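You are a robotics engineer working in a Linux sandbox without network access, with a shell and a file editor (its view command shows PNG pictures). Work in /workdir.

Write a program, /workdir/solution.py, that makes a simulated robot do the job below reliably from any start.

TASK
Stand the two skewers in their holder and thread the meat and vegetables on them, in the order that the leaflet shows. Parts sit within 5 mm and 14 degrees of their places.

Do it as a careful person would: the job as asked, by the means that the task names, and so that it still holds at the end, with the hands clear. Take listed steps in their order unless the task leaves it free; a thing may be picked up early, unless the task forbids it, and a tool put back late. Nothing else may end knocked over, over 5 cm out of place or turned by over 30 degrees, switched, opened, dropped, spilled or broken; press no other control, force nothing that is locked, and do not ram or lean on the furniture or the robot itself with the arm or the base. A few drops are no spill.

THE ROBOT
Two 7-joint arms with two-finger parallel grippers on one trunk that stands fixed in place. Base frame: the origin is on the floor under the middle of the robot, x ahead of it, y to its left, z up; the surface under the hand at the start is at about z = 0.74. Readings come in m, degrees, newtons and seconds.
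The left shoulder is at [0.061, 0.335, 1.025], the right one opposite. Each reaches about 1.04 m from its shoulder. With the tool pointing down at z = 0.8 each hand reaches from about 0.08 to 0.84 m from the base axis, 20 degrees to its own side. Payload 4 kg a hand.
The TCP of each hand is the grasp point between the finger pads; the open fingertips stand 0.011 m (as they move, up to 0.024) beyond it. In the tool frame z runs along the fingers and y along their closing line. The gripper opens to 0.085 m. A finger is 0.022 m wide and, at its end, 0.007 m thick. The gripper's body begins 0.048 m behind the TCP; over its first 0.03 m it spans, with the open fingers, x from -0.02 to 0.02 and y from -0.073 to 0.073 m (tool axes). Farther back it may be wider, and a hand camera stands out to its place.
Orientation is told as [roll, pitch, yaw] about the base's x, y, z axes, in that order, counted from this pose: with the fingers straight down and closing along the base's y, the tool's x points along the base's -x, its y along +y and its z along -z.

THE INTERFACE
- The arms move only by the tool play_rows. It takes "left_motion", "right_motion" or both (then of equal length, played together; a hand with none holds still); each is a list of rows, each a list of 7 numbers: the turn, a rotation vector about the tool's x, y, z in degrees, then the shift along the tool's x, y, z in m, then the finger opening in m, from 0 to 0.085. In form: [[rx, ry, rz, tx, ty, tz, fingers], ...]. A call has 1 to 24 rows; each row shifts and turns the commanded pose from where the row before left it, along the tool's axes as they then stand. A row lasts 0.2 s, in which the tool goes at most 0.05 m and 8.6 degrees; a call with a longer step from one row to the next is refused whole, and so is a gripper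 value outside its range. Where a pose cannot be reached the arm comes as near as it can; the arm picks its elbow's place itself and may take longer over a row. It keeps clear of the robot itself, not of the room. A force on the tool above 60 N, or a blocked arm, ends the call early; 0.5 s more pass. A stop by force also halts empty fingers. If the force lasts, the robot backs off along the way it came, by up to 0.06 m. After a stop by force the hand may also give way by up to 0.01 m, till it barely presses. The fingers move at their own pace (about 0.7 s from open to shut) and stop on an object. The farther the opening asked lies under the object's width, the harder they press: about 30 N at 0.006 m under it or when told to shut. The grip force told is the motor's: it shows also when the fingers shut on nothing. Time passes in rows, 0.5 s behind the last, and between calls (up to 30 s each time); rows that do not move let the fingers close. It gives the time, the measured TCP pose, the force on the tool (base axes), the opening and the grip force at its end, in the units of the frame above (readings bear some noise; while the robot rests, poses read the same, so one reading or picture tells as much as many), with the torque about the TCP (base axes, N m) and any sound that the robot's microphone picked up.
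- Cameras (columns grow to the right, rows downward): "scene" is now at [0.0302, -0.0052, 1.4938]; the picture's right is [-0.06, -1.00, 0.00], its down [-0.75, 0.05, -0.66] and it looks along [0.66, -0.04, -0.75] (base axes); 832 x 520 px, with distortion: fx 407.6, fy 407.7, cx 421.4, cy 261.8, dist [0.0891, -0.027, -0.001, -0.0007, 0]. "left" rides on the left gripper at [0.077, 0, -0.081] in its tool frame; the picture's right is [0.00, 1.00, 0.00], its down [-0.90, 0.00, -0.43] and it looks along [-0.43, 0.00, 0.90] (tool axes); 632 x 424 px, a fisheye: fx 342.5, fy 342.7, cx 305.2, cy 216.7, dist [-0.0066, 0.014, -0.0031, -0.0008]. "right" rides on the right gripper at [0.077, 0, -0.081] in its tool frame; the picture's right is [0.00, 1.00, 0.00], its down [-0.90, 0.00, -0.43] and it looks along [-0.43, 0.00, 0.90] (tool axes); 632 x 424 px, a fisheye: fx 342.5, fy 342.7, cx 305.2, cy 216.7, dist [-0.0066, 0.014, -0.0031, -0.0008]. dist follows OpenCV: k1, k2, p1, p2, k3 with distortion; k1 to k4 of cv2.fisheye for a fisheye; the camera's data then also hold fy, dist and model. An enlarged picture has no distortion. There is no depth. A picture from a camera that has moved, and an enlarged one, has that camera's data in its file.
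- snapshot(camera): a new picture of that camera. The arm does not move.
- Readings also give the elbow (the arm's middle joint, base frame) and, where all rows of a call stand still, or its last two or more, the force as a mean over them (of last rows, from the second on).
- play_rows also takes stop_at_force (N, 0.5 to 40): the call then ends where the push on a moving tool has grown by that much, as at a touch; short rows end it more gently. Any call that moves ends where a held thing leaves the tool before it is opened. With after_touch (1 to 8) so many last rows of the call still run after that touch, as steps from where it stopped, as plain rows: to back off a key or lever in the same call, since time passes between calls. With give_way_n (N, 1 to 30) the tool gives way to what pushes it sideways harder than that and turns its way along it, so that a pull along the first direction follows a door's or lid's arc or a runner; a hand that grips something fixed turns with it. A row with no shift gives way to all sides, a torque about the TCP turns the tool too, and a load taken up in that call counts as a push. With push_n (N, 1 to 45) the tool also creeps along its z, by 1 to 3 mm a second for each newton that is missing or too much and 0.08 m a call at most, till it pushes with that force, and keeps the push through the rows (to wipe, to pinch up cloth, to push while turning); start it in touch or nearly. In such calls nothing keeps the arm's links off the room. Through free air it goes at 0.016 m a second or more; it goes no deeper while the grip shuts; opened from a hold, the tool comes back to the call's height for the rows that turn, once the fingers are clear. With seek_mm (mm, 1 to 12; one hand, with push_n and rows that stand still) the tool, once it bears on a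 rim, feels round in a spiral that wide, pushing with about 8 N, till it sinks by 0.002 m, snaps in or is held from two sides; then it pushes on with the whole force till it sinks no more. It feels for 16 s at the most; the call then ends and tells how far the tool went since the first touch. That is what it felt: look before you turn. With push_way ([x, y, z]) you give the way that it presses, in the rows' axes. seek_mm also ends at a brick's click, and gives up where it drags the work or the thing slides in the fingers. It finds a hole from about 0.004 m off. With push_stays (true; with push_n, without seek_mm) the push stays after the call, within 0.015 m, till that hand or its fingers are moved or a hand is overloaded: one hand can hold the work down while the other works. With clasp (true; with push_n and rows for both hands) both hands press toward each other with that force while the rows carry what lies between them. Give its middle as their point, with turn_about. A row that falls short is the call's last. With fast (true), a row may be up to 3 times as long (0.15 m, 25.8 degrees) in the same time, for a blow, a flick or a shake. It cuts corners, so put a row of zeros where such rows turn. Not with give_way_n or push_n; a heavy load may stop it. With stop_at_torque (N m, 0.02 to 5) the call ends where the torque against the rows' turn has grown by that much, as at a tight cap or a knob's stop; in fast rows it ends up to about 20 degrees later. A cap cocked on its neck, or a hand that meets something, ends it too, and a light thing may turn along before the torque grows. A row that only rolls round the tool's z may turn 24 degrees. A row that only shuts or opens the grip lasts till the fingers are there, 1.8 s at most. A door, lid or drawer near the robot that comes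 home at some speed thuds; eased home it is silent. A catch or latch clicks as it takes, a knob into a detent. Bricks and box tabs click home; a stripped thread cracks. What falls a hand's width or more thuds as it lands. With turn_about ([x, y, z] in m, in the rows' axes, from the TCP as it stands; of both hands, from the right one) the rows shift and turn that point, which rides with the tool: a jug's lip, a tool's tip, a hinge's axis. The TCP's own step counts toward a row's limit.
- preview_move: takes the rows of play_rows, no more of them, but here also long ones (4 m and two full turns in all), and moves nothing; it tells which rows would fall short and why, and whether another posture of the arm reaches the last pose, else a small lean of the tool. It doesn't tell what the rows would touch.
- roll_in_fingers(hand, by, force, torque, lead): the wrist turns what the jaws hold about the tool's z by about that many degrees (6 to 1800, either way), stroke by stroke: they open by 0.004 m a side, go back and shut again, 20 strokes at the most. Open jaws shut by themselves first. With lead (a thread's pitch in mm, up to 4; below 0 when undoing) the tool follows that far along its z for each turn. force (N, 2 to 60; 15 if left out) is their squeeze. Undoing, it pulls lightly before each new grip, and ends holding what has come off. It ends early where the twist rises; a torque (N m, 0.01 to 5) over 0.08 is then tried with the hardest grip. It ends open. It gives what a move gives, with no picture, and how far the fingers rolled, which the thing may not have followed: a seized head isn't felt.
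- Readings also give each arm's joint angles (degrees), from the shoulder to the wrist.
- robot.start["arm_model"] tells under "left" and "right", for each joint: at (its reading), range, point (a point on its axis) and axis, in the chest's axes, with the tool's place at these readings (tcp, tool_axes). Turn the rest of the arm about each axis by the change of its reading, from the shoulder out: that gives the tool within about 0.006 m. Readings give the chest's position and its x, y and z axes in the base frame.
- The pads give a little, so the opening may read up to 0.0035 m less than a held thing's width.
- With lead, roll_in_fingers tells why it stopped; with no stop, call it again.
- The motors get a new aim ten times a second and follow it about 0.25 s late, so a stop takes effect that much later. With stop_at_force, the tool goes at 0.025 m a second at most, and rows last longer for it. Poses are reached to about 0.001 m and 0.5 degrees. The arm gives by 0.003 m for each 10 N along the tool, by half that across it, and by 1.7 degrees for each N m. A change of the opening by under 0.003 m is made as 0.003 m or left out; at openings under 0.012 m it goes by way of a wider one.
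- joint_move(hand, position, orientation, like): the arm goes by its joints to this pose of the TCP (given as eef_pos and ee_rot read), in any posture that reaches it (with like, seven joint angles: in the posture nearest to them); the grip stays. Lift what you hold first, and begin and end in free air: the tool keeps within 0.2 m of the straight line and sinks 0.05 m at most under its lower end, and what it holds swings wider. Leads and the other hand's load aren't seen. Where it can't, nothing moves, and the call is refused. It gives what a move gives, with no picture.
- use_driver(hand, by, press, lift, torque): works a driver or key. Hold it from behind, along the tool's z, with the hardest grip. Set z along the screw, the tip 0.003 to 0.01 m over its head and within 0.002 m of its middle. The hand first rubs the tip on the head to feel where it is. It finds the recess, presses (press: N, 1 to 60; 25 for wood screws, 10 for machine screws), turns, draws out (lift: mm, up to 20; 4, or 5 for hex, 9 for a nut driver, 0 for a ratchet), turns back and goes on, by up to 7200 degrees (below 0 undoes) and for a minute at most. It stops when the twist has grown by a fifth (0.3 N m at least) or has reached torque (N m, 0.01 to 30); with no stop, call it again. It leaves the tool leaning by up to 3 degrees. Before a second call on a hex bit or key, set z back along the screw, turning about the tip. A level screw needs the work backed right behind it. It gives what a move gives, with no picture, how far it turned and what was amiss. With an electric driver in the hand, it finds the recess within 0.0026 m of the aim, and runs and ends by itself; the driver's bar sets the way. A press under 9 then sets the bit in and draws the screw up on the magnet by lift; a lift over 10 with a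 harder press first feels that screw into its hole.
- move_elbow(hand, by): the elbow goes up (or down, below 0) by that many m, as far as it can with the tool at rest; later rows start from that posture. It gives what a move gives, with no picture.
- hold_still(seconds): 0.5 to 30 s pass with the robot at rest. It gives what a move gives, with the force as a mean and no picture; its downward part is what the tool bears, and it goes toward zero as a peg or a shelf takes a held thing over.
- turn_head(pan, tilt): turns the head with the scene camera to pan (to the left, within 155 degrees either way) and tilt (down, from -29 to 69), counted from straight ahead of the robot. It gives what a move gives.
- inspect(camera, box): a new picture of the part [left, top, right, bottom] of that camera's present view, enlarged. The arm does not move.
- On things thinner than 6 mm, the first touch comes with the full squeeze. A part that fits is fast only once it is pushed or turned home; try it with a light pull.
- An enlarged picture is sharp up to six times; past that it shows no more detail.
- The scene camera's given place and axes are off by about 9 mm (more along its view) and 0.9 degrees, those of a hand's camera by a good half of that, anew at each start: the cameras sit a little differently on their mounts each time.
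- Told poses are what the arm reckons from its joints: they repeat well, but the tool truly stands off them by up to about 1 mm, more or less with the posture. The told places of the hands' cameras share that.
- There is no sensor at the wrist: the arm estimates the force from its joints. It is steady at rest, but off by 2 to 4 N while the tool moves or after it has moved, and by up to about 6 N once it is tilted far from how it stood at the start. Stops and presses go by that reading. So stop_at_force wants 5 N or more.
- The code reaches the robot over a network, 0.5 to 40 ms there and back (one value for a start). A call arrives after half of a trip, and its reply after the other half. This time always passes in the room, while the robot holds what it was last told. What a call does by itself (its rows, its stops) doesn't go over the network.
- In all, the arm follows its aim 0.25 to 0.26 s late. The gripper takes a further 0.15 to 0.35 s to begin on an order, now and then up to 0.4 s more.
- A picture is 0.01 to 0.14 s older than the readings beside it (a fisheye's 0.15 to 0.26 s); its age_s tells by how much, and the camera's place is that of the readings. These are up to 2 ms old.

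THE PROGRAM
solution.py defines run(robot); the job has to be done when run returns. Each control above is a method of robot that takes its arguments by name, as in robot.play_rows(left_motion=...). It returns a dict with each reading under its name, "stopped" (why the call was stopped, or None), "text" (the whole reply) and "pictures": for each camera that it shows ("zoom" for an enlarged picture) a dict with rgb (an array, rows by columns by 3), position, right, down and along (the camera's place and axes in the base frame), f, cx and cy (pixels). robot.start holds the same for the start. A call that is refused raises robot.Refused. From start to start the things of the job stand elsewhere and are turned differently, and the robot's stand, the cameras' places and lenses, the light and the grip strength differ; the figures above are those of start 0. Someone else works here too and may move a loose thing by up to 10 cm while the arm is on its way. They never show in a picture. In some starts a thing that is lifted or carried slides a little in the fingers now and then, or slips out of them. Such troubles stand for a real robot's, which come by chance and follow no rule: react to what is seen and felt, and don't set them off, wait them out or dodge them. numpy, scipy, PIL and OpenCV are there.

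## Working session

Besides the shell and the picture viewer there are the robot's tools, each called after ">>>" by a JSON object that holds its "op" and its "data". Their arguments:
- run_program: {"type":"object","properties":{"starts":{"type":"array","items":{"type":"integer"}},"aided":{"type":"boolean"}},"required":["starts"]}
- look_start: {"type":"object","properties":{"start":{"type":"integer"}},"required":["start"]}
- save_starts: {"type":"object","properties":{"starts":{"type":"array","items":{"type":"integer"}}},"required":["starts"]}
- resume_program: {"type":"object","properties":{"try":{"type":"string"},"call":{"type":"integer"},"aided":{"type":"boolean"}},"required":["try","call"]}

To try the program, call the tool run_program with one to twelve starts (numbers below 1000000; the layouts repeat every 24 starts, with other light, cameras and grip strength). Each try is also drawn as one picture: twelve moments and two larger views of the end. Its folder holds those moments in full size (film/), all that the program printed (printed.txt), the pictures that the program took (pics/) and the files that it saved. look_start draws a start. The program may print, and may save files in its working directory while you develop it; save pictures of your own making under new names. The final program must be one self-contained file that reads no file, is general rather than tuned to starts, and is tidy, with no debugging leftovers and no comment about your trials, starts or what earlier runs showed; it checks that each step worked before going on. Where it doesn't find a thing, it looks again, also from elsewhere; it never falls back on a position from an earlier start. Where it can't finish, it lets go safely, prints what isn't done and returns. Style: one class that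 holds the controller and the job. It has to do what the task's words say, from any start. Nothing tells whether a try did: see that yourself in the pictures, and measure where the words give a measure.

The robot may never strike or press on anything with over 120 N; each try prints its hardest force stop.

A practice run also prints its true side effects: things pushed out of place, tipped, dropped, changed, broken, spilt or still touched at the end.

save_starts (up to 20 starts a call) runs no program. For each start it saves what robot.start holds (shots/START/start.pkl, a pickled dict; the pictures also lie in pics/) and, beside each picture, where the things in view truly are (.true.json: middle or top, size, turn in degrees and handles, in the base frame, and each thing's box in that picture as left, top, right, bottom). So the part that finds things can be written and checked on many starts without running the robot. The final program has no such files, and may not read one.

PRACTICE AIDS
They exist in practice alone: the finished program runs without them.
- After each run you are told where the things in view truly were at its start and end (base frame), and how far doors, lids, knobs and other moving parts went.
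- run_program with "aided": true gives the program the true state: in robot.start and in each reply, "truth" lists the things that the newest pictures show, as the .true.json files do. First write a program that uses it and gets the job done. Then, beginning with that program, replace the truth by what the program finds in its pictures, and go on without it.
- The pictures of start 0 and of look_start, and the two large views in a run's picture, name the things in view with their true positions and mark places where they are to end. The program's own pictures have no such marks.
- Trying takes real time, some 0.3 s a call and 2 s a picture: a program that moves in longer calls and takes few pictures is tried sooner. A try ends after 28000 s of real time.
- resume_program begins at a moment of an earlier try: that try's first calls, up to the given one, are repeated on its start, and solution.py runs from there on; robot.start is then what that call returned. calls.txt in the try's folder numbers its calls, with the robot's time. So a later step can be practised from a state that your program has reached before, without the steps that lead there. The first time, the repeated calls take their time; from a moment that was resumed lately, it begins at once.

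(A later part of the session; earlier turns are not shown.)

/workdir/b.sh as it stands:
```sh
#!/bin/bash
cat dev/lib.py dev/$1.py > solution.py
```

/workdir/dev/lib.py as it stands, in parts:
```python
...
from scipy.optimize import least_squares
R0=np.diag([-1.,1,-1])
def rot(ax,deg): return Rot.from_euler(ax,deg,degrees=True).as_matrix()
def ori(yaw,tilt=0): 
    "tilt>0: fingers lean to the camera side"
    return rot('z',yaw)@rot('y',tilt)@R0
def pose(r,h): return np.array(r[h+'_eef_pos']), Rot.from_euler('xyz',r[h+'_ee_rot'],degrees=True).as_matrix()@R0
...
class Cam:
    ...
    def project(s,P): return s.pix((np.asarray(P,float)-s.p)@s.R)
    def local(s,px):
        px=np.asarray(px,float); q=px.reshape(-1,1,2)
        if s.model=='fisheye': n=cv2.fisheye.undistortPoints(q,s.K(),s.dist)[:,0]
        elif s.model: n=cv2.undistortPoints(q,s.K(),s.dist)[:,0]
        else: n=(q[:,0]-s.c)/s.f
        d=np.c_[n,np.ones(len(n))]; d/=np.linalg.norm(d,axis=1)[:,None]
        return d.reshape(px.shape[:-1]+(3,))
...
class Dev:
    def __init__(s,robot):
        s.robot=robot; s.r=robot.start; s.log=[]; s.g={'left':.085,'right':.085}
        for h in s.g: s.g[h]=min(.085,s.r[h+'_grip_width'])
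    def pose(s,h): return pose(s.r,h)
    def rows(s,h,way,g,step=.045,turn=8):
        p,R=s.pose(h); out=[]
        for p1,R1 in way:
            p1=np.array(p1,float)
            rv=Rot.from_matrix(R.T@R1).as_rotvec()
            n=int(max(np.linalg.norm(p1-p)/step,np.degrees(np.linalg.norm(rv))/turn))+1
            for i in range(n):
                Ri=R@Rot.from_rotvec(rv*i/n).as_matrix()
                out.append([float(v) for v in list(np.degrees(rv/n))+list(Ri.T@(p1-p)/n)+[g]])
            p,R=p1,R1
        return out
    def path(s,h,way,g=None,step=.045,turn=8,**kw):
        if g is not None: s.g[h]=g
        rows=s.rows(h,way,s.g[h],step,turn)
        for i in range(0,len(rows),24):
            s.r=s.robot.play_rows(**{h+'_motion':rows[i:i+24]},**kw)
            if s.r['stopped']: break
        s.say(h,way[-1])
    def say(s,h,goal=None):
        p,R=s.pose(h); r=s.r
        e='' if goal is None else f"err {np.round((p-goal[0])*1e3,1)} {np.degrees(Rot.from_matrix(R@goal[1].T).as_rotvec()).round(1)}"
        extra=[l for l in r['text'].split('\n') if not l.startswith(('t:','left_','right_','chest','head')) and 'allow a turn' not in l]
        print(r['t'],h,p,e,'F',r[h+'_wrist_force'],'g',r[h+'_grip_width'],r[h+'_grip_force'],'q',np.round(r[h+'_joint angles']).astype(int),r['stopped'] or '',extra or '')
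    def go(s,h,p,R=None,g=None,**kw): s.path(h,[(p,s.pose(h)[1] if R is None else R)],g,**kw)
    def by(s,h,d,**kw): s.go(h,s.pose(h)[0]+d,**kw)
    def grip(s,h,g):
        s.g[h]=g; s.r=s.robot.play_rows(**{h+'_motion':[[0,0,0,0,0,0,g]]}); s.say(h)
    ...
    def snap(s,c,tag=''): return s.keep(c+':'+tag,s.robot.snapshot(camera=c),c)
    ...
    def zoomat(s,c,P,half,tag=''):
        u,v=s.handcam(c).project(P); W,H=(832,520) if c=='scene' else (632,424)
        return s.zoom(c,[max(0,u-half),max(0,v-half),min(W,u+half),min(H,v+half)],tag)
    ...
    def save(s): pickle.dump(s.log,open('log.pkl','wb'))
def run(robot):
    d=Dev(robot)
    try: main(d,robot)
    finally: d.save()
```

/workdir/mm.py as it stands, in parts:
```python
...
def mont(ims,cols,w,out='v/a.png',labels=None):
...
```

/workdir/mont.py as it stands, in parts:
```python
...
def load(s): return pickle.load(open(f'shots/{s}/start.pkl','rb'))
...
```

View /workdir/v/a.png

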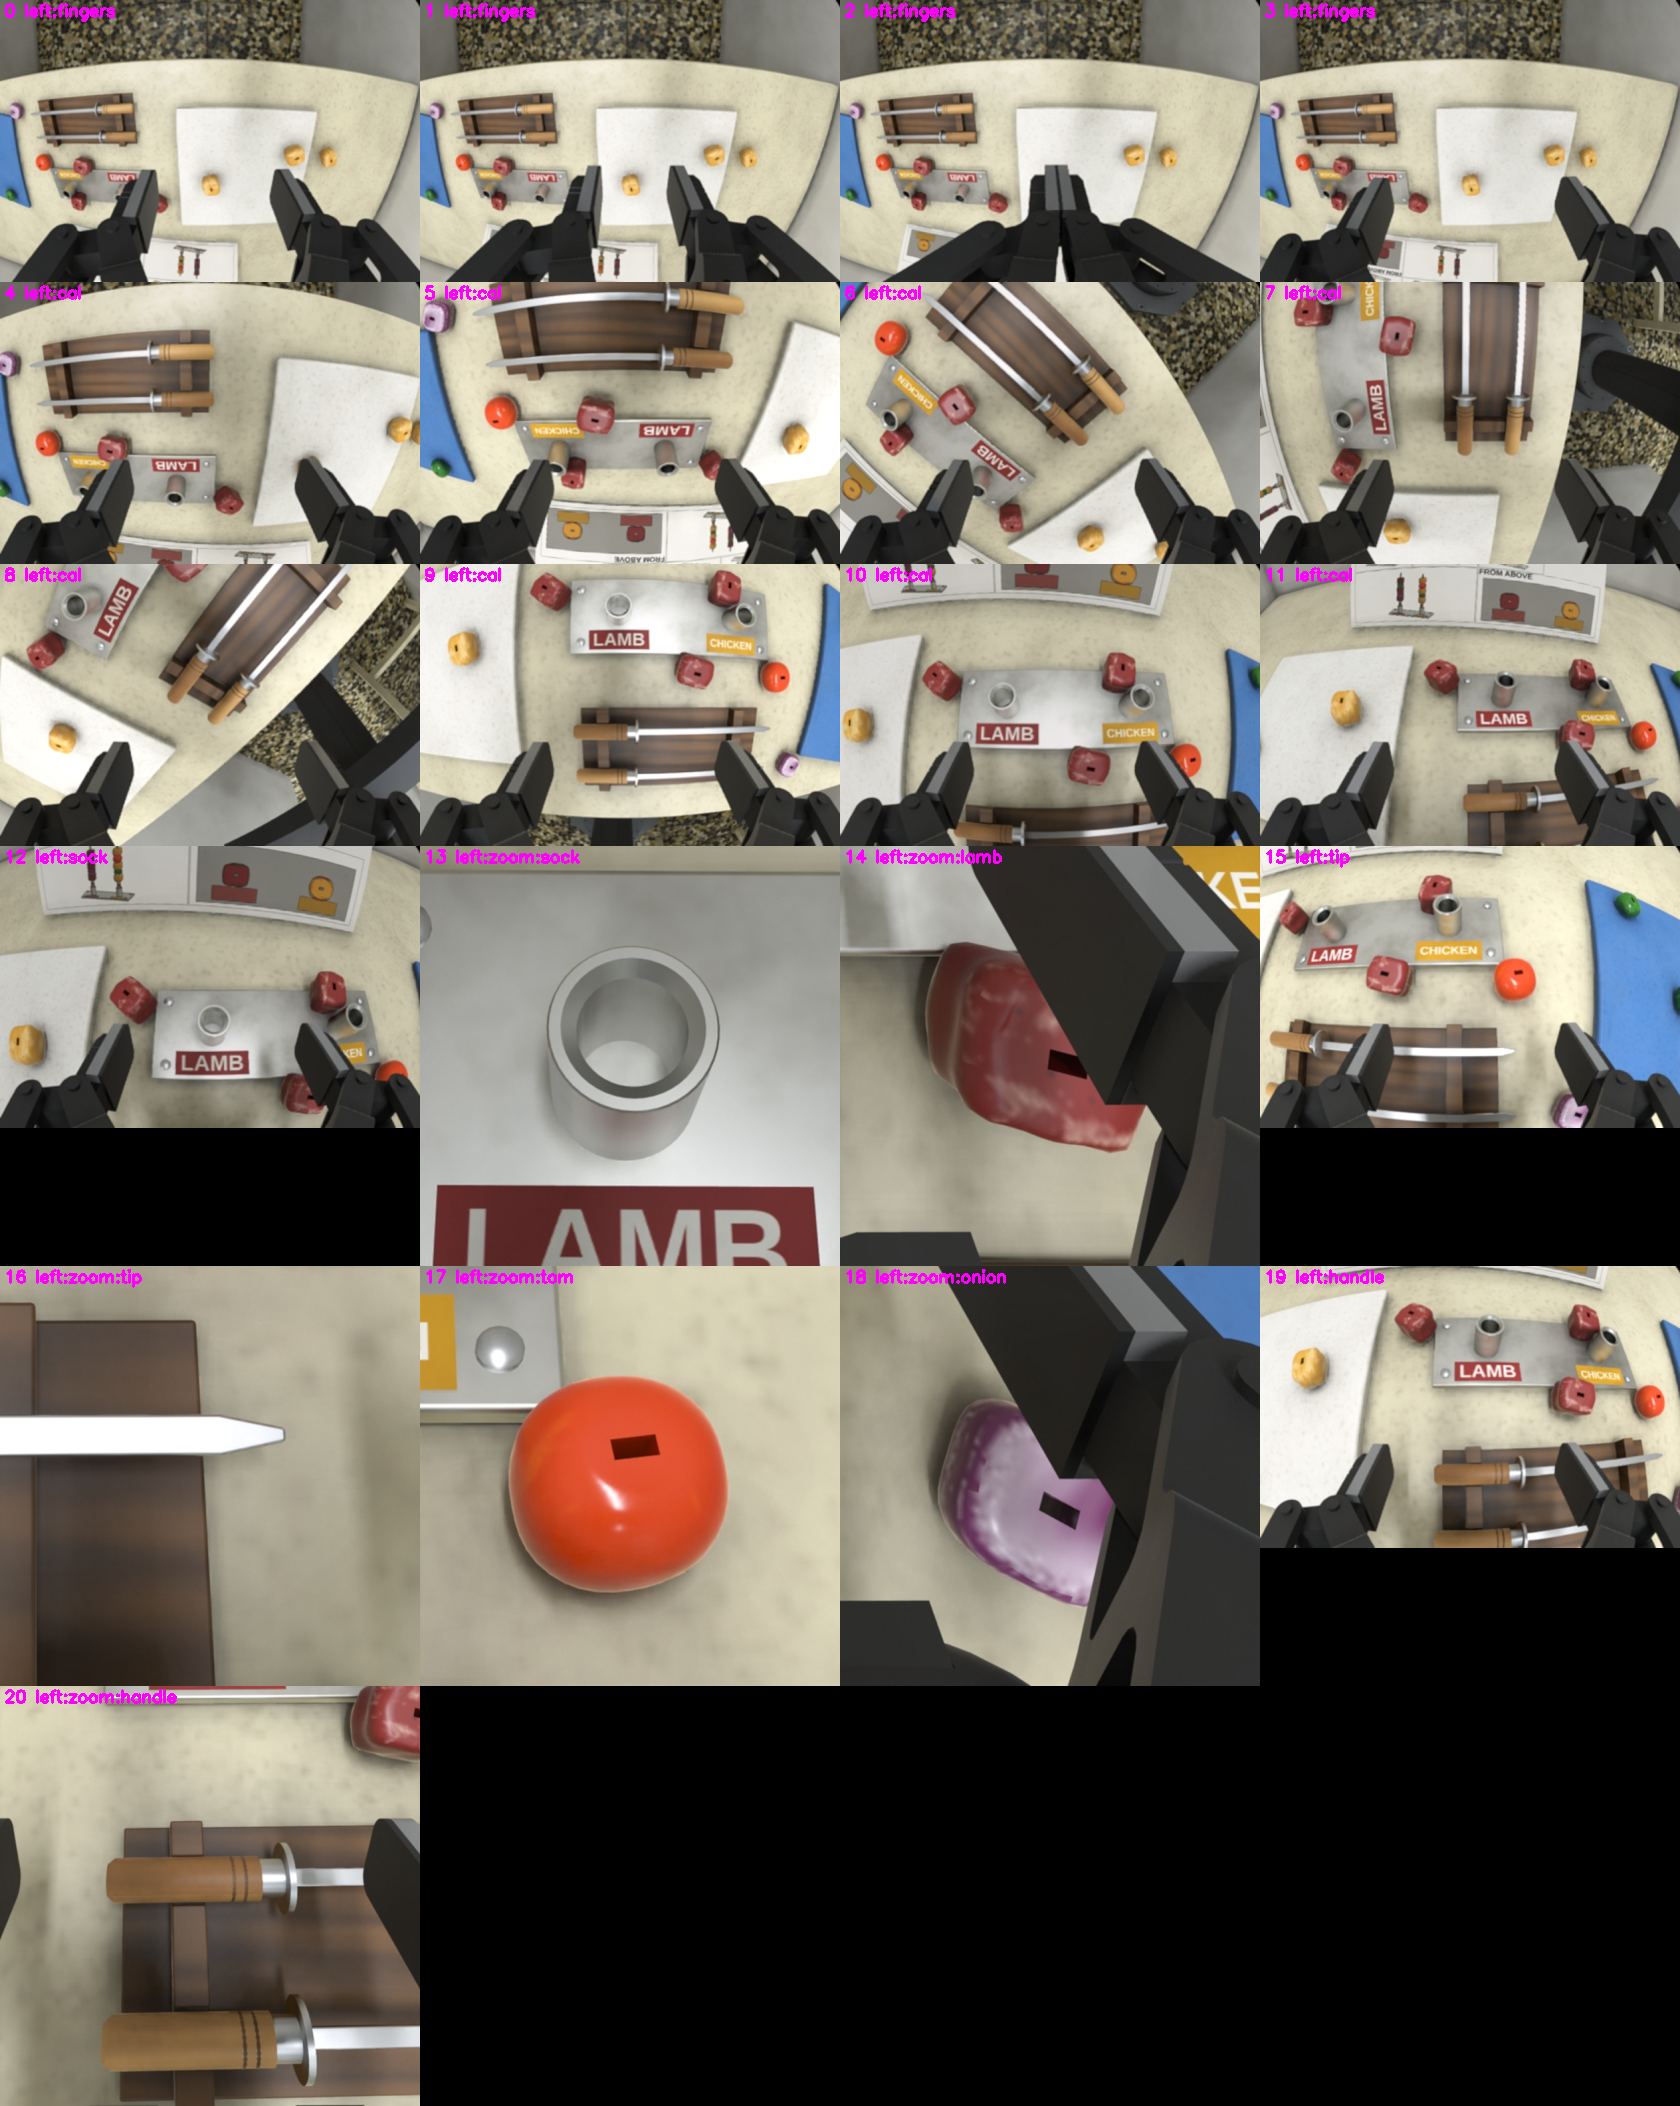

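```bash
cd /workdir; cat > cal1.py <<'E'
import sys; sys.path.insert(0,'dev')
from lib import *; from mm import *
L=log(4)
V=[l for l in L if l['tag'].count(':')==1 and l['tag'].startswith('left')][3:]
def ortho(c,x0=.46,x1=.86,y0=-.35,y1=.25,res=.0005,z=.74):
    X,Y=np.meshgrid(np.arange(x1,x0,-res),np.arange(y1,y0,-res),indexing='ij')
    P=np.stack([X,Y,np.full_like(X,z)],-1); uv=c.project(P).astype(np.float32)
    return cv2.remap(c.rgb,uv[...,0],uv[...,1],cv2.INTER_CUBIC),uv
O=[ortho(Cam(v['pic']))[0] for v in V]
mont([O[i] for i in (1,4,6,7)],2,900)
for v in V:
    c=Cam(v['pic']); p,R=pose(v['r'],'left'); print((R.T@(c.p-p)).round(4),np.degrees(Rot.from_matrix(R.T@c.R).as_euler('xyz')).round(2),v['pic']['age_s'])
E
python3 cal1.py
```

```text
[ 0.0786 -0.0012 -0.0819] [-25.49   0.09  89.93] 0.206
[ 0.0788 -0.0013 -0.0817] [-25.5    0.12  89.95] 0.231
[ 0.0783 -0.0009 -0.0817] [-2.557e+01  6.000e-02  9.000e+01] 0.209
[ 0.0788 -0.0002 -0.0818] [-2.557e+01  6.000e-02  8.995e+01] 0.233
[ 0.0785  0.0011 -0.0815] [-2.562e+01 -3.000e-02  8.989e+01] 0.213
[ 0.0776  0.0015 -0.0816] [-2.555e+01 -4.000e-02  8.991e+01] 0.222
[ 0.0767  0.0013 -0.0818] [-2.548e+01 -8.000e-02  8.995e+01] 0.224
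[ 0.0773  0.0012 -0.0821] [-2.542e+01 -6.000e-02  9.000e+01] 0.236
[ 0.0776  0.0008 -0.0824] [-2.547e+01 -4.000e-02  9.007e+01] 0.236
[ 0.0773  0.0012 -0.0821] [-2.548e+01 -9.000e-02  9.006e+01] 0.22
[ 0.0769  0.0012 -0.0823] [-2.540e+01 -4.000e-02  9.004e+01] 0.209
[ 0.0771  0.0011 -0.0824] [-25.39  -0.09  89.97] 0.212
```

View /workdir/v/a.png

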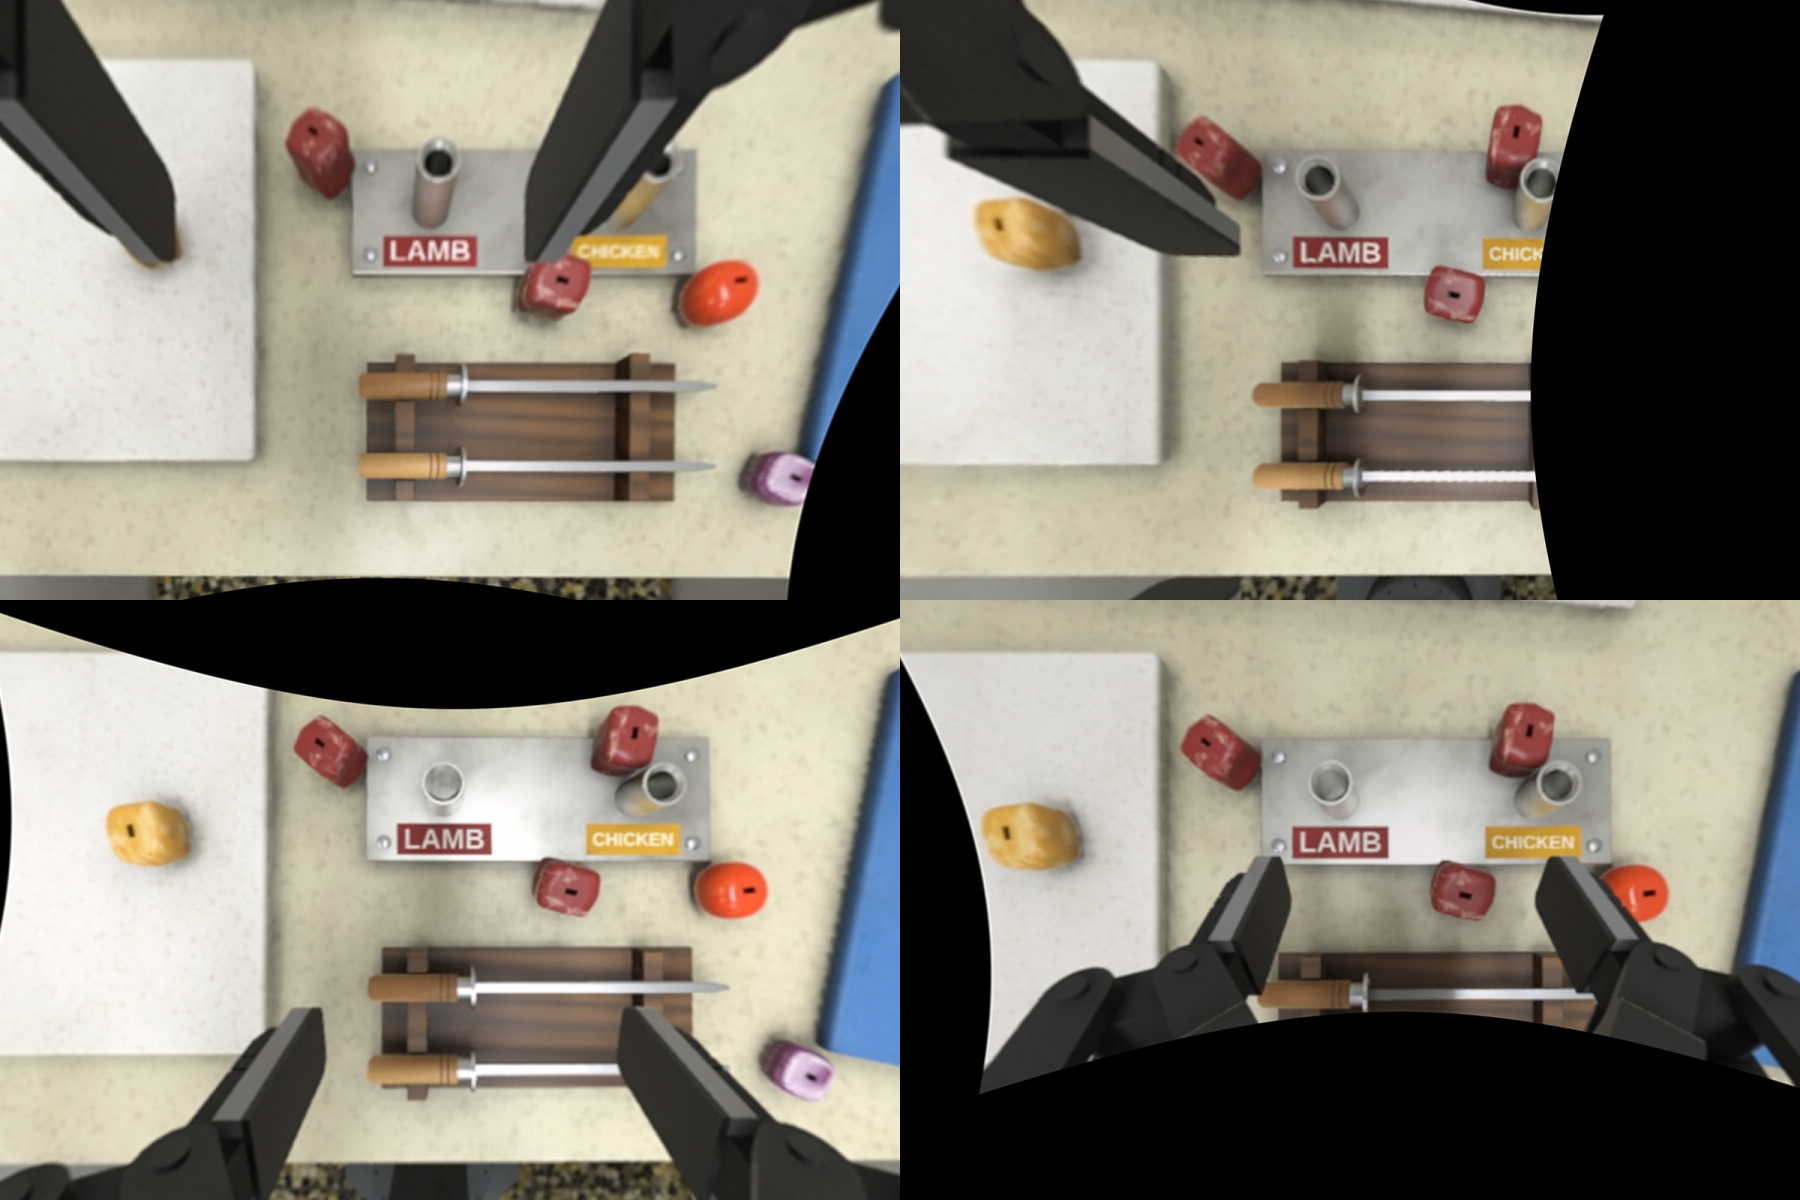

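```bash
cd /workdir; cat > cal2.py <<'E'
import sys,time; sys.path.insert(0,'dev')
from lib import *; from mm import *
np.set_printoptions(suppress=True,precision=3,linewidth=160)
def ortho(c,x0=.46,x1=.90,y0=-.4,y1=.3,res=.0006,z=.745):
    X,Y=np.meshgrid(np.arange(x1,x0,-res),np.arange(y1,y0,-res),indexing='ij')
    P=np.stack([X,Y,np.full_like(X,z)],-1); uv=c.project(P).astype(np.float32)
    return cv2.remap(c.rgb,uv[...,0],uv[...,1],cv2.INTER_CUBIC),uv,P
def matches(C):
    sift=cv2.SIFT_create(3000,contrastThreshold=.01); F=[]
    for c in C:
        o,uv,P=ortho(c); g=cv2.cvtColor(o,cv2.COLOR_RGB2GRAY)
        ok=cv2.erode((o.max(2)>60).astype(np.uint8),np.ones((9,9)))
        k,d=sift.detectAndCompute(g,ok); q=np.array([a.pt for a in k],np.float32)
        px=cv2.remap(uv,q[:,:1],q[:,1:],cv2.INTER_LINEAR)[:,0]
        F.append((q,d,px,np.array([a.size for a in k])))
    M=[]
    for i in range(len(C)):
        for j in range(i):
            for a,b in cv2.BFMatcher().knnMatch(F[i][1],F[j][1],k=2):
                if a.distance<.7*b.distance and np.linalg.norm(F[i][0][a.queryIdx]-F[j][0][a.trainIdx])<40 and F[i][3][a.queryIdx]<12:
                    M.append((i,j,C[i].local(F[i][2][a.queryIdx]),C[j].local(F[j][2][a.trainIdx])))
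    return [np.array(x) for x in zip(*M)]
def gaps(ps,Rs,M):
    i,j,a,b=M; da=np.einsum('nij,nj->ni',Rs[i],a); db=np.einsum('nij,nj->ni',Rs[j],b)
    n=np.cross(da,db); nn=np.linalg.norm(n,axis=1); w=ps[j]-ps[i]
    ta=np.einsum('ni,ni->n',np.cross(w,db),n)/nn**2
    return np.einsum('ni,ni->n',w,n)/nn, ps[i]+da*ta[:,None], nn
if __name__=='__main__':
    L=log(4)
    V=[l for l in L if l['tag'].count(':')==1 and l['tag'].startswith('left')][3:]
    C=[Cam(v['pic']) for v in V]; T=[pose(v['r'],'left') for v in V]
    A=np.vstack([np.c_[R,np.eye(3)] for p,R in T]); y=np.concatenate([c.p-p for c,(p,R) in zip(C,T)])
    x=np.linalg.lstsq(A,y,rcond=None)[0]; print('tool, base offset',x*1e3,'res',np.std(A@x-y)*1e3)
    t=time.time(); M=matches(C); print(len(M[0]),time.time()-t)
    tp=np.array([p for p,R in T]); tR=np.array([R for p,R in T]); cp=np.array([c.p for c in C]); cR=np.array([c.R for c in C])
    Rm=rot('z',90); Rm=rot('y',-25.5)@Rm; print(np.degrees(Rot.from_matrix(Rm.T@tR[0].T@cR[0]).as_rotvec()))
    keep=gaps(cp,cR,M)[2]>.2; M=[m[keep] for m in M]
    def m1(x): return tp+tR@(np.array([.077,0,-.081])+x[:3]*1e-3), tR@Rm@Rot.from_rotvec(x[3:6],degrees=True).as_matrix()
    def m2(x): return cp+tR@(x[:3]*1e-3), cR@Rot.from_rotvec(x[3:6],degrees=True).as_matrix()
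    def m3(x): return tp+tR@(np.array([.077,0,-.081])+x[:3]*1e-3), cR@Rot.from_rotvec(x[3:6],degrees=True).as_matrix()
    for m in (m1,m2,m3):
        s=least_squares(lambda x:gaps(*m(x),M)[0]*1e3,np.zeros(6),loss='cauchy',f_scale=.3)
        g,P,_=gaps(*m(s.x),M); h,e=np.histogram(P[:,2],np.arange(.73,.76,.001))
        print(s.x,s.cost,np.median(abs(g))*1e3,h)
E
python3 cal2.py
```

```text
tool, base offset [ 77.5     0.004 -81.055  -1.05   -1.111   0.611] res 0.145055994951672
4476 2.819554328918457
[ 0.014  0.109 -0.029]
[-9.191 -6.755  2.601  0.513  0.321 -0.058] 248.10827707057976 0.47313099418794463 [  2  15   9  11  15  22  40  75  72 100 141 159 230 117 142 288 354 417 180  56  19  30  61  29  17  15  15  14  17  11]
[-9.379 -6.853  2.167  0.505  0.307 -0.054] 250.33285013931118 0.5111883314396226 [  2   7   5   8  21  11  21  45  73 122 118 122 174 172 102 252 285 326 366 171  46  14  65  36  26  14  18  19  17  11]
[-9.062 -6.78   2.022  0.54   0.31  -0.114] 243.69564732438647 0.4714053199217585 [  4   5   8  18  14  11  33  35  78 123 155 137 184 138 117 298 380 332 254  89  44  20  75  35  13  16  19  16  16   9]
```

```bash
cd /workdir; cat > cal3.py <<'E'
from cal2 import *
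L=log(4)
V=[l for l in L if l['tag'].count(':')==1 and l['tag'].startswith('left')][3:]
C=[Cam(v['pic']) for v in V]; T=[pose(v['r'],'left') for v in V]
M=matches(C)
tp=np.array([p for p,R in T]); tR=np.array([R for p,R in T]); cp=np.array([c.p for c in C]); cR=np.array([c.R for c in C])
Rm=rot('y',-25.5)@rot('z',90)
keep=gaps(cp,cR,M)[2]>.15; M=[m[keep] for m in M]
def ang(ps,Rs,M):
    i,j,a,b=M; da=np.einsum('nij,nj->ni',Rs[i],a); db=np.einsum('nij,nj->ni',Rs[j],b); w=ps[j]-ps[i]
    e=np.einsum('ni,ni->n',w,np.cross(da,db))
    return 342*e/np.sqrt((np.cross(w,da)**2).sum(1)+(np.cross(w,db)**2).sum(1))
def m1(x): return tp+tR@(np.array([.0775,0,-.081])+x[:3]*1e-3), tR@Rm@Rot.from_rotvec(x[3:6],degrees=True).as_matrix()
def m2(x): return cp+tR@(x[:3]*1e-3), cR@Rot.from_rotvec(x[3:6],degrees=True).as_matrix()
def m4(x):
    p,R=m2(x); y=x[6:].reshape(-1,6); return p+y[:,:3]*1e-3, Rot.from_rotvec(y[:,3:],degrees=True).as_matrix()@R
for m,n in ((m1,6),(m2,6),(m4,6+6*len(V))):
    def f(x): return np.r_[ang(*m(x),M), (x[6:].reshape(-1,6)/[.2,.2,.2,.04,.04,.04]).ravel()*.3]
    s=least_squares(f,np.zeros(n),loss='cauchy',f_scale=.4)
    g,P,_=gaps(*m(s.x),M); a=ang(*m(s.x),M); h,e=np.histogram(P[abs(a)<.5,2],np.arange(.7305,.76,.001))
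    print(s.x[:6],s.cost,np.median(abs(a)),h)
    if n>6: print(s.x[6:].reshape(-1,6))
i,j=M[:2]
print(np.array([[np.sum((i==a)&(j==b)) for b in range(len(V))] for a in range(len(V))]))
E
python3 cal3.py
```

```text
[-9.7   -6.791  2.686  0.507  0.331 -0.032] 395.48720916605765 0.4311715874525869 [  0   1   1  12  11  13  17  28  54  90 103 111  90  54 163 212 317 262  58   5   7  19  26   9   8  11  11  13   7]
[-9.382 -6.882  2.246  0.495  0.314 -0.022] 392.177562158615 0.46182777340690173 [  0   4   3   7   9   9  29  29  51  70  64 102 123  70  83 136 173 280 243  46   8   8  19  26   5   4  15  12   9]
[-9.662 -6.662  2.428  0.503  0.327 -0.023] 113.8593410151512 0.12627204320763388 [   0    0    0    0    0    0    2    7   19  186  509  107   29    7   14   97 1095  490   35    8    3    6   62   36    6    6    7   11   10]
[[-0.001 -0.006  0.036  0.003 -0.003  0.01 ]
 [-0.075  0.039  0.401 -0.002  0.002  0.035]
 [ 0.052  0.002 -0.049 -0.01  -0.007  0.022]
 [-0.548 -0.059 -0.03  -0.003  0.009  0.019]
 [ 0.025  0.031 -0.043 -0.026  0.002 -0.013]
 [ 0.084  0.016  0.233  0.019 -0.03  -0.011]
 [-0.054  1.086 -0.093 -0.005 -0.002 -0.047]
 [ 0.149  0.701  0.054  0.036 -0.013 -0.071]
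 [ 0.493 -0.138 -0.333 -0.01   0.004 -0.145]
 [-2.48   2.776 -0.018  0.072 -0.225  0.09 ]
 [-0.017  2.01  -0.385 -0.194  0.063 -0.38 ]
 [-0.128 -0.19   0.291 -0.158  0.018 -0.317]]
[[  0   0   0   0   0   0   0   0   0   0   0   0]
 [ 30   0   0   0   0   0   0   0   0   0   0   0]
 [ 12  86   0   0   0   0   0   0   0   0   0   0]
 [ 12  78  87   0   0   0   0   0   0   0   0   0]
 [  7  45  65  95   0   0   0   0   0   0   0   0]
 [ 14  35  35  50  59   0   0   0   0   0   0   0]
 [  6  56  57  76  66  62   0   0   0   0   0   0]
 [  5  46  66  88  77  64  25   0   0   0   0   0]
 [ 11   2  50  66  46  29  52  65   0   0   0   0]
 [  4  24  27  57  48  54   0 100  63   0   0   0]
 [  5  51  72  90  62  36  76 101  57  77   0   0]
 [  6  28  88  85  62  56 109 115  15 105 105   0]]
```

```bash
cd /workdir; cat >> cal3.py <<'E'
ps,Rs=m4(s.x)
for c,p,R in zip(C,ps,Rs): c.p,c.R=p,R
pickle.dump(C,open('v/C4.pkl','wb'))
E
python3 cal3.py >/dev/null; cat > geo.py <<'E'
from cal2 import *
C=pickle.load(open('v/C4.pkl','rb')); L=log(4)
def zc(k,c):
    z=Cam(L[k]['pic']); z.p,z.R=c.p,c.R; return z
def grid(c,x0,x1,y0,y1,z,res,st=.01):
    o=ortho(c,x0,x1,y0,y1,res,z)[0].copy()
    for x in np.arange(np.ceil(x0/st)*st,x1,st):
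        r=int(round((x1-x)/res)); o[r:r+1,::4]=(0,0,255); cv2.putText(o,f'{x*1e3:.0f}',(0,r),0,.4,(0,0,255))
    for y in np.arange(np.ceil(y0/st)*st,y1,st):
        r=int(round((y1-y)/res)); o[::4,r:r+1]=(0,0,255); cv2.putText(o,f'{y*1e3:.0f}',(r,10),0,.4,(0,0,255))
    return o
if __name__=='__main__':
    a=grid(C[7],.655,.765,-.22,.02,.7465,.00015)
    b=grid(C[2],.535,.635,-.22,.02,.759,.00015)
    cv2.imwrite('v/a.png',np.vstack([a,b[:,:a.shape[1]]])[:,:,::-1])
    print([ (round(zc(k,C[9]).f[0]),zc(k,C[9]).c) for k in (13,14)])
E
python3 geo.py
```

```text
[(1708, array([236.4,  23.5])), (1160, array([-313.6, -336.4]))]
```

View /workdir/v/a.png

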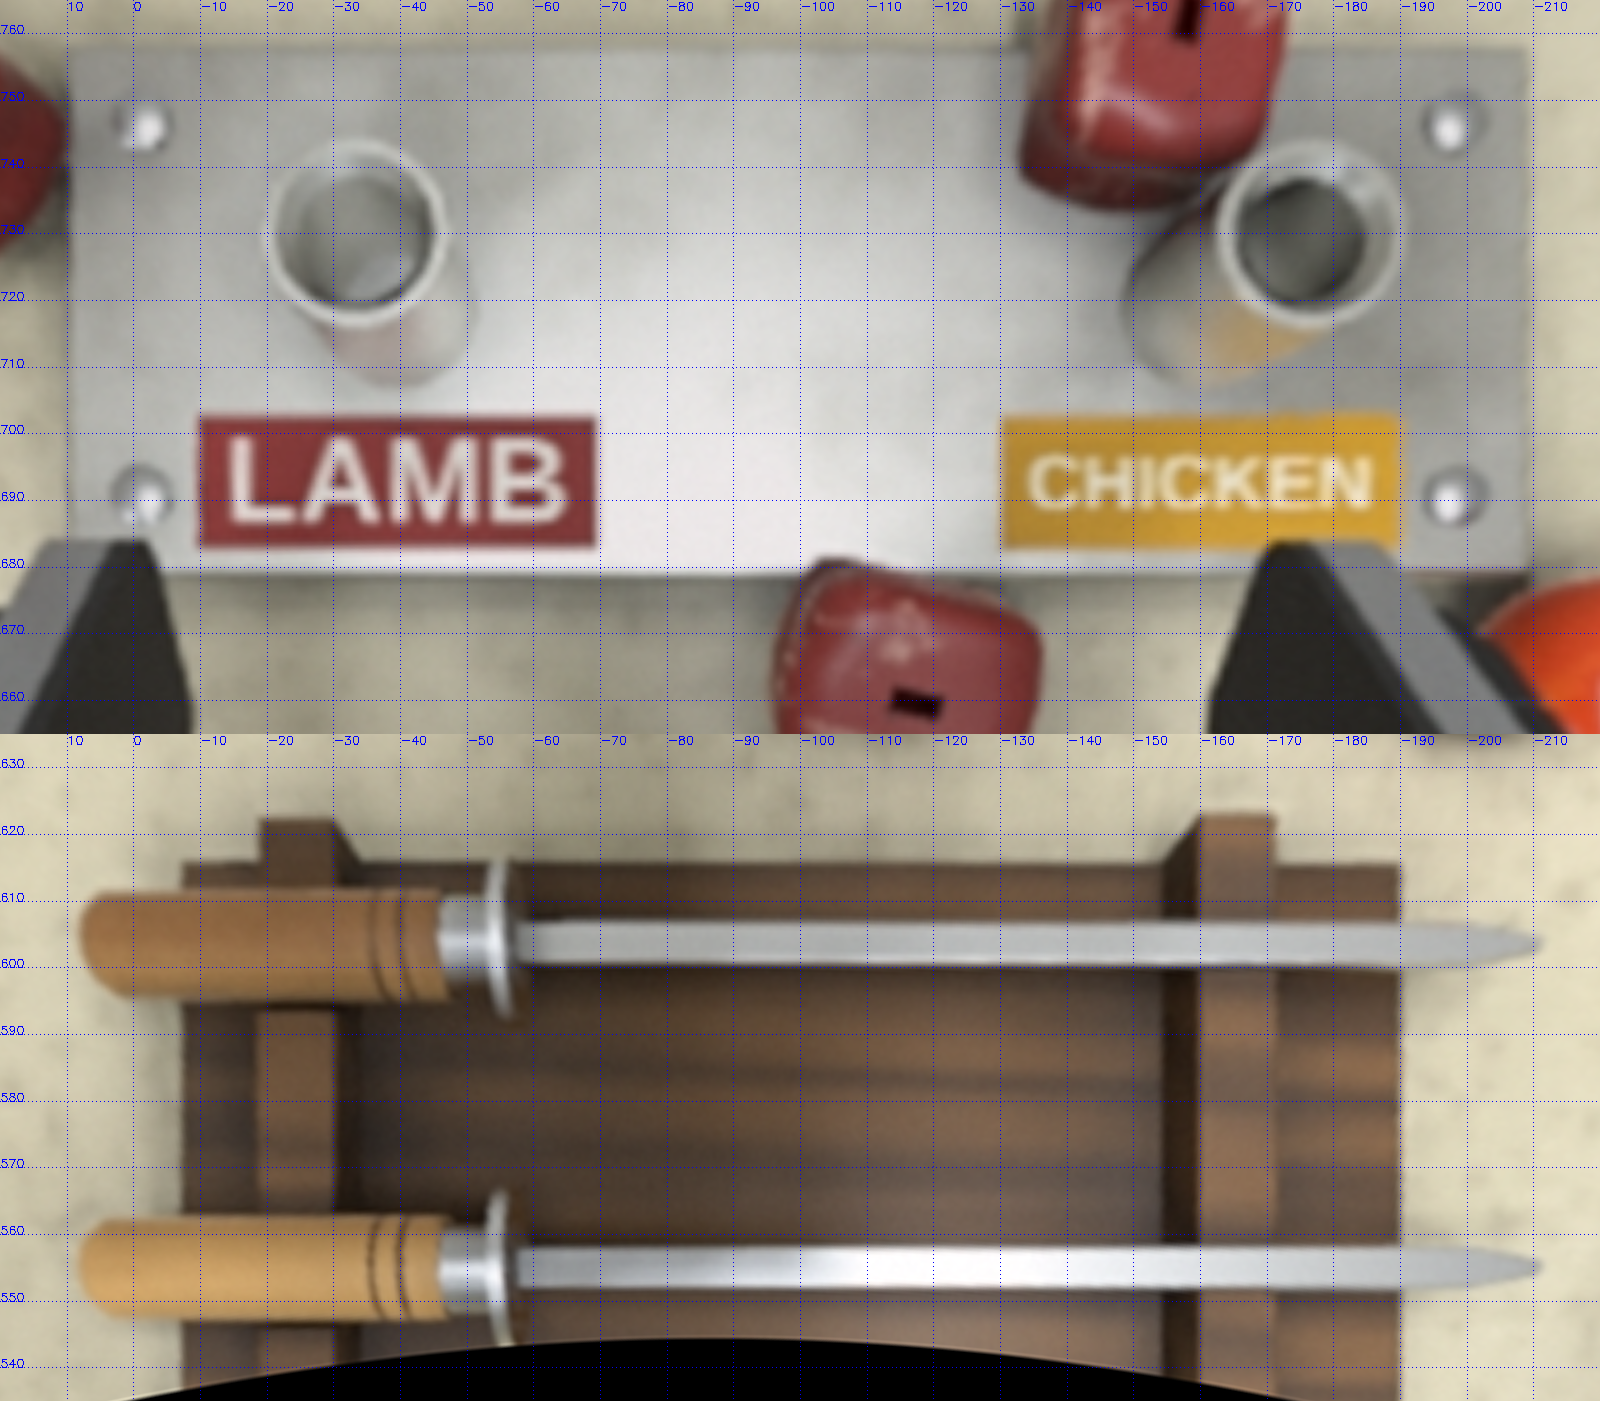

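```bash
cd /workdir; python3 - <<'E'
s=open('dev/lib.py').read()
s=s.replace("for h in s.g: s.g[h]=min(.085,s.r[h+'_grip_width'])","for h in s.g: s.g[h]=min(.085,s.r[h+'_grip_width'])\n        s.cmd={h:pose(s.r,h) for h in s.g}")
s=s.replace("p,R=s.pose(h); out=[]","p,R=s.cmd[h]; out=[]")
s=s.replace("""        rows=s.rows(h,way,s.g[h],step,turn)
""","""        rows=s.rows(h,way,s.g[h],step,turn)+[[0,0,0,0,0,0,s.g[h]]]*still
        s.cmd[h]=(np.array(way[-1][0],float),way[-1][1])
""").replace("step=.045,turn=8,**kw","step=.045,turn=8,still=2,**kw")
s=s.replace("            if s.r['stopped']: break","            if s.r['stopped'] or 'out of reach' in s.r['text']: s.cmd[h]=s.pose(h); break")
s=s.replace("s.path(h,[(p,s.pose(h)[1] if R is None else R)],g,**kw)","s.path(h,[(p,s.cmd[h][1] if R is None else R)],g,**kw)").replace("s.go(h,s.pose(h)[0]+d,**kw)","s.go(h,s.cmd[h][0]+d,**kw)")
s=s.replace("print(r['t'],h,p,e,","print(r['t'],h[0],(p*1e3).round(1),e,")
s=s.replace("    finally: d.save()","    finally: d.save(); print('.\\n'*30)")
s=s.replace("R0=np.diag","np.set_printoptions(suppress=True,linewidth=200)\nR0=np.diag")
s+='''
def ext(w): return .0107+np.sqrt(.05715**2-(w/2-.005)**2)-.0431
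def swing(p0,p1,a0,a1,n=6): return [(np.array(p0)+(np.array(p1)-p0)*t,ori(*(np.array(a0)+(np.array(a1,float)-a0)*t))) for t in np.arange(1,n+1)/n]
'''
open('dev/lib.py','w').write(s)
E
cat > dev/e2.py <<'E'
def main(d,robot):
    d.path('left',swing(d.cmd['left'][0],[.55,.3,.95],(0,0),(180,30)))
    h='right'
    d.path(h,swing(d.cmd[h][0],[.55,-.2,.92],(0,0),(-270,-20),9),g=.03)
    for x,ys in ((.604,-.04),(.556,-.16)):
        R=ori(90,-20); G=np.array([x,.004-.085,.759]); off=.0235-.007
        p=G-R[:,2]*off
        d.go(h,p+[0,0,.06],R,g=.03); d.snap(h,'over')
        d.go(h,p,step=.015,stop_at_force=8); d.grip(h,0); d.snap(h,'held')
        d.by(h,[0,0,.03],step=.01); d.by(h,[0,0,.1]); d.snap(h,'lifted')
        R=ori(180,70); q=np.array([.72,ys,.746+.085])-R[:,2]*off
        d.path(h,swing(d.cmd[h][0],q+[-.08,0,.09],(-270,-20),(-180,70)))
        d.go(h,q+[0,0,.045]); d.snap(h,'above'); d.zoomat('scene',[.72,ys,.8],50,'above')
        d.go(h,q+[0,0,-.002],step=.005,stop_at_force=8); d.snap(h,'in'); d.zoomat('scene',[.72,ys,.8],50,'in')
        d.grip(h,.03); d.by(h,[-.06,0,.02]); d.snap(h,'left'); print([t for t in d.log[-1]['truth'] if 'beech' in t['name']])
        d.path(h,swing(d.cmd[h][0],[.55,-.15,.92],(-180,70),(-270,-20)) if ys>-.1 else [([.55,-.35,.95],ori(180,70))])
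    d.zoomat('scene',[.72,-.1,.85],90,'both')
E
./b.sh e2
```

```text
(no output)
```

>>> {"op": "run_program", "data": {"starts": [0], "aided": true}}

```text
start 0: the program ran to its end; ended at 71 s after 43 calls; force stops 0; side effects: none; picture: runs/005_start0/film.png
truly, at the start (base frame, m): beech-handled skewer middle [0.556, -0.103, 0.759], turned 180.0 degrees; beech-handled skewer middle [0.604, -0.103, 0.759], turned -180.0 degrees; lamb cube middle [0.664, -0.113, 0.757], turned 77.0 degrees; onion chunk middle [0.549, -0.261, 0.749], turned -118.0 degrees; lamb cube middle [0.745, 0.027, 0.756], turned -131.0 degrees; pepper chunk middle [0.637, -0.422, 0.762], turned 78.0 degrees; lamb cube middle [0.75, -0.147, 0.76], turned -10.0 degrees; chicken cube middle [0.648, 0.351, 0.754], turned -158.0 degrees; pepper chunk middle [0.759, -0.373, 0.762], turned 10.0 degrees; chicken cube middle [0.694, 0.128, 0.765], turned -167.0 degrees; small tomato middle [0.662, -0.215, 0.755], turned -83.0 degrees; chicken cube middle [0.635, 0.271, 0.765], turned 111.0 degrees; blue prep board middle [0.658, -0.422, 0.746], turned -102.0 degrees; white prep board middle [0.685, 0.19, 0.746], turned -90.0 degrees
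truly, at the end (base frame, m): beech-handled skewer middle [0.72, -0.16, 0.853], turned -90.0 degrees; beech-handled skewer middle [0.72, -0.04, 0.853], turned -90.0 degrees; lamb cube middle [0.664, -0.113, 0.757], turned 77.0 degrees; onion chunk middle [0.549, -0.261, 0.749], turned -118.0 degrees; lamb cube middle [0.745, 0.027, 0.756], turned -131.0 degrees; pepper chunk middle [0.637, -0.422, 0.762], turned 78.0 degrees; lamb cube middle [0.75, -0.147, 0.76], turned -10.0 degrees; chicken cube middle [0.648, 0.351, 0.754], turned -158.0 degrees; pepper chunk middle [0.759, -0.373, 0.762], turned 10.0 degrees; chicken cube middle [0.694, 0.128, 0.765], turned -167.0 degrees; small tomato middle [0.662, -0.215, 0.755], turned -83.0 degrees; chicken cube middle [0.635, 0.271, 0.765], turned 111.0 degrees; blue prep board middle [0.658, -0.422, 0.746], turned -102.0 degrees; white prep board middle [0.685, 0.19, 0.746], turned -90.0 degrees
.1 -40.4 854. ] err [-0.4 -0.4 -0.6] [ 0.2 -0.1  0.1] F [0.0, 1.4, -3.3] g 0.03 0.0 q [  91   97   87  114   34  -31 -127]  
[{'name': 'beech-handled skewer', 'centre': [0.556, -0.103, 0.759], 'size': [0.024, 0.024, 0.214], 'yaw': 180.0, 'tilt': 90, 'foot_top_z': [0.747, 0.771]}, {'name': 'beech-handled skewer', 'centre': [0.72, -0.04, 0.853], 'size': [0.024, 0.024, 0.214], 'yaw': -90.0, 'tilt': 0, 'foot_top_z': [0.746, 0.96]}]
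41.5 r [ 550.6 -150.4  919.5] err [ 0.6 -0.4 -0.5] [ 0.1 -0.1 -0.2] F [-1.1, 0.3, 0.6] g 0.03 0.0 q [ 10  33   2  89 -25  57 -84]  
43.0 r [556.  -86.9 834. ] err [ 0.  -0.3 -0.5] [ 0.1 -0.1 -0.2] F [-0.8, 0.5, 1.8] g 0.03 0.1 q [ 16  42   0  90 -28  45 -86]  
46.3 r [556.  -86.6 773.9] err [ 0.   0.  -0.6] [ 0.1 -0.1 -0.2] F [-0.8, 0.9, 0.6] g 0.03 0.0 q [ 14  48  -2  92 -30  38 -82]  
47.6 r [556.1 -86.5 774. ]  F [-1.0, 0.8, 0.4] g 0.0059 28.0 q [ 14  48  -2  92 -30  38 -82]  
49.4 r [556.4 -86.8 804. ] err [ 0.4 -0.2 -0.5] [ 0.1 -0.1 -0.2] F [-1.1, 0.7, 0.4] g 0.0059 28.2 q [ 15  45   0  92 -30  42 -84]  
50.9 r [556.5 -86.9 903.9] err [ 0.5 -0.3 -0.6] [ 0.1 -0.1 -0.2] F [-1.8, 0.9, 1.3] g 0.0059 28.6 q [ 16  36   2  86 -25  55 -91]  
56.1 r [ 624.3 -159.9  925.9] err [-0.2  0.1 -0.7] [ 0.1 -0.   0.1] F [0.4, 1.2, -3.5] g 0.0059 28.2 q [  81   88   93  132   29  -54 -107]  
57.6 r [ 704.6 -160.1  880.1] err [ 0.1 -0.1 -1.5] [ 0.1  0.1 -0. ] F [0.1, 1.1, -2.2] g 0.0059 28.8 q [  73   94   89  119   24  -50 -110]  
60.6 r [ 704.9 -160.1  836.1] err [ 0.4 -0.1  1.5] [ 0.1 -0.1 -0. ] F [0.3, 1.1, 0.9] g 0.0059 28.8 q [  73  100   86  117   17  -48 -110]  
62.2 r [ 704.8 -160.1  836. ]  F [0.7, 1.2, -3.2] g 0.03 0.1 q [  73  100   86  117   17  -48 -110]  
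63.5 r [ 644.3 -159.4  853.6] err [-0.2  0.6 -1. ] [ 0.1 -0.1  0.1] F [0.5, 1.4, -2.5] g 0.03 0.0 q [  80   99   86  128   18  -52 -109]  
[{'name': 'beech-handled skewer', 'centre': [0.72, -0.16, 0.853], 'size': [0.024, 0.024, 0.214], 'yaw': -90.0, 'tilt': 0, 'foot_top_z': [0.746, 0.96]}, {'name': 'beech-handled skewer', 'centre': [0.72, -0.04, 0.853], 'size': [0.024, 0.024, 0.214], 'yaw': -90.0, 'tilt': 0, 'foot_top_z': [0.746, 0.96]}]
70.7 r [ 584.4 -281.8  914.6] err [ 34.4  68.2 -35.4] [-0.1  0.3  0. ] F [0.5, -0.1, -3.5] g 0.03 0.1 q [-14  50 -36 145 -18 -86  24]  ['right hand out of reach, approached as far as the arm can: row 4 (row 4: joint 4 at its end (1 is at the shoulder); short by 0.006 m and 0.0 degrees)']
.
.
.
.
.
.
.
.
.
.
.
.
.
.
.
.
.
.
.
.
.
.
.
.
.
.
.
.
.
.
```

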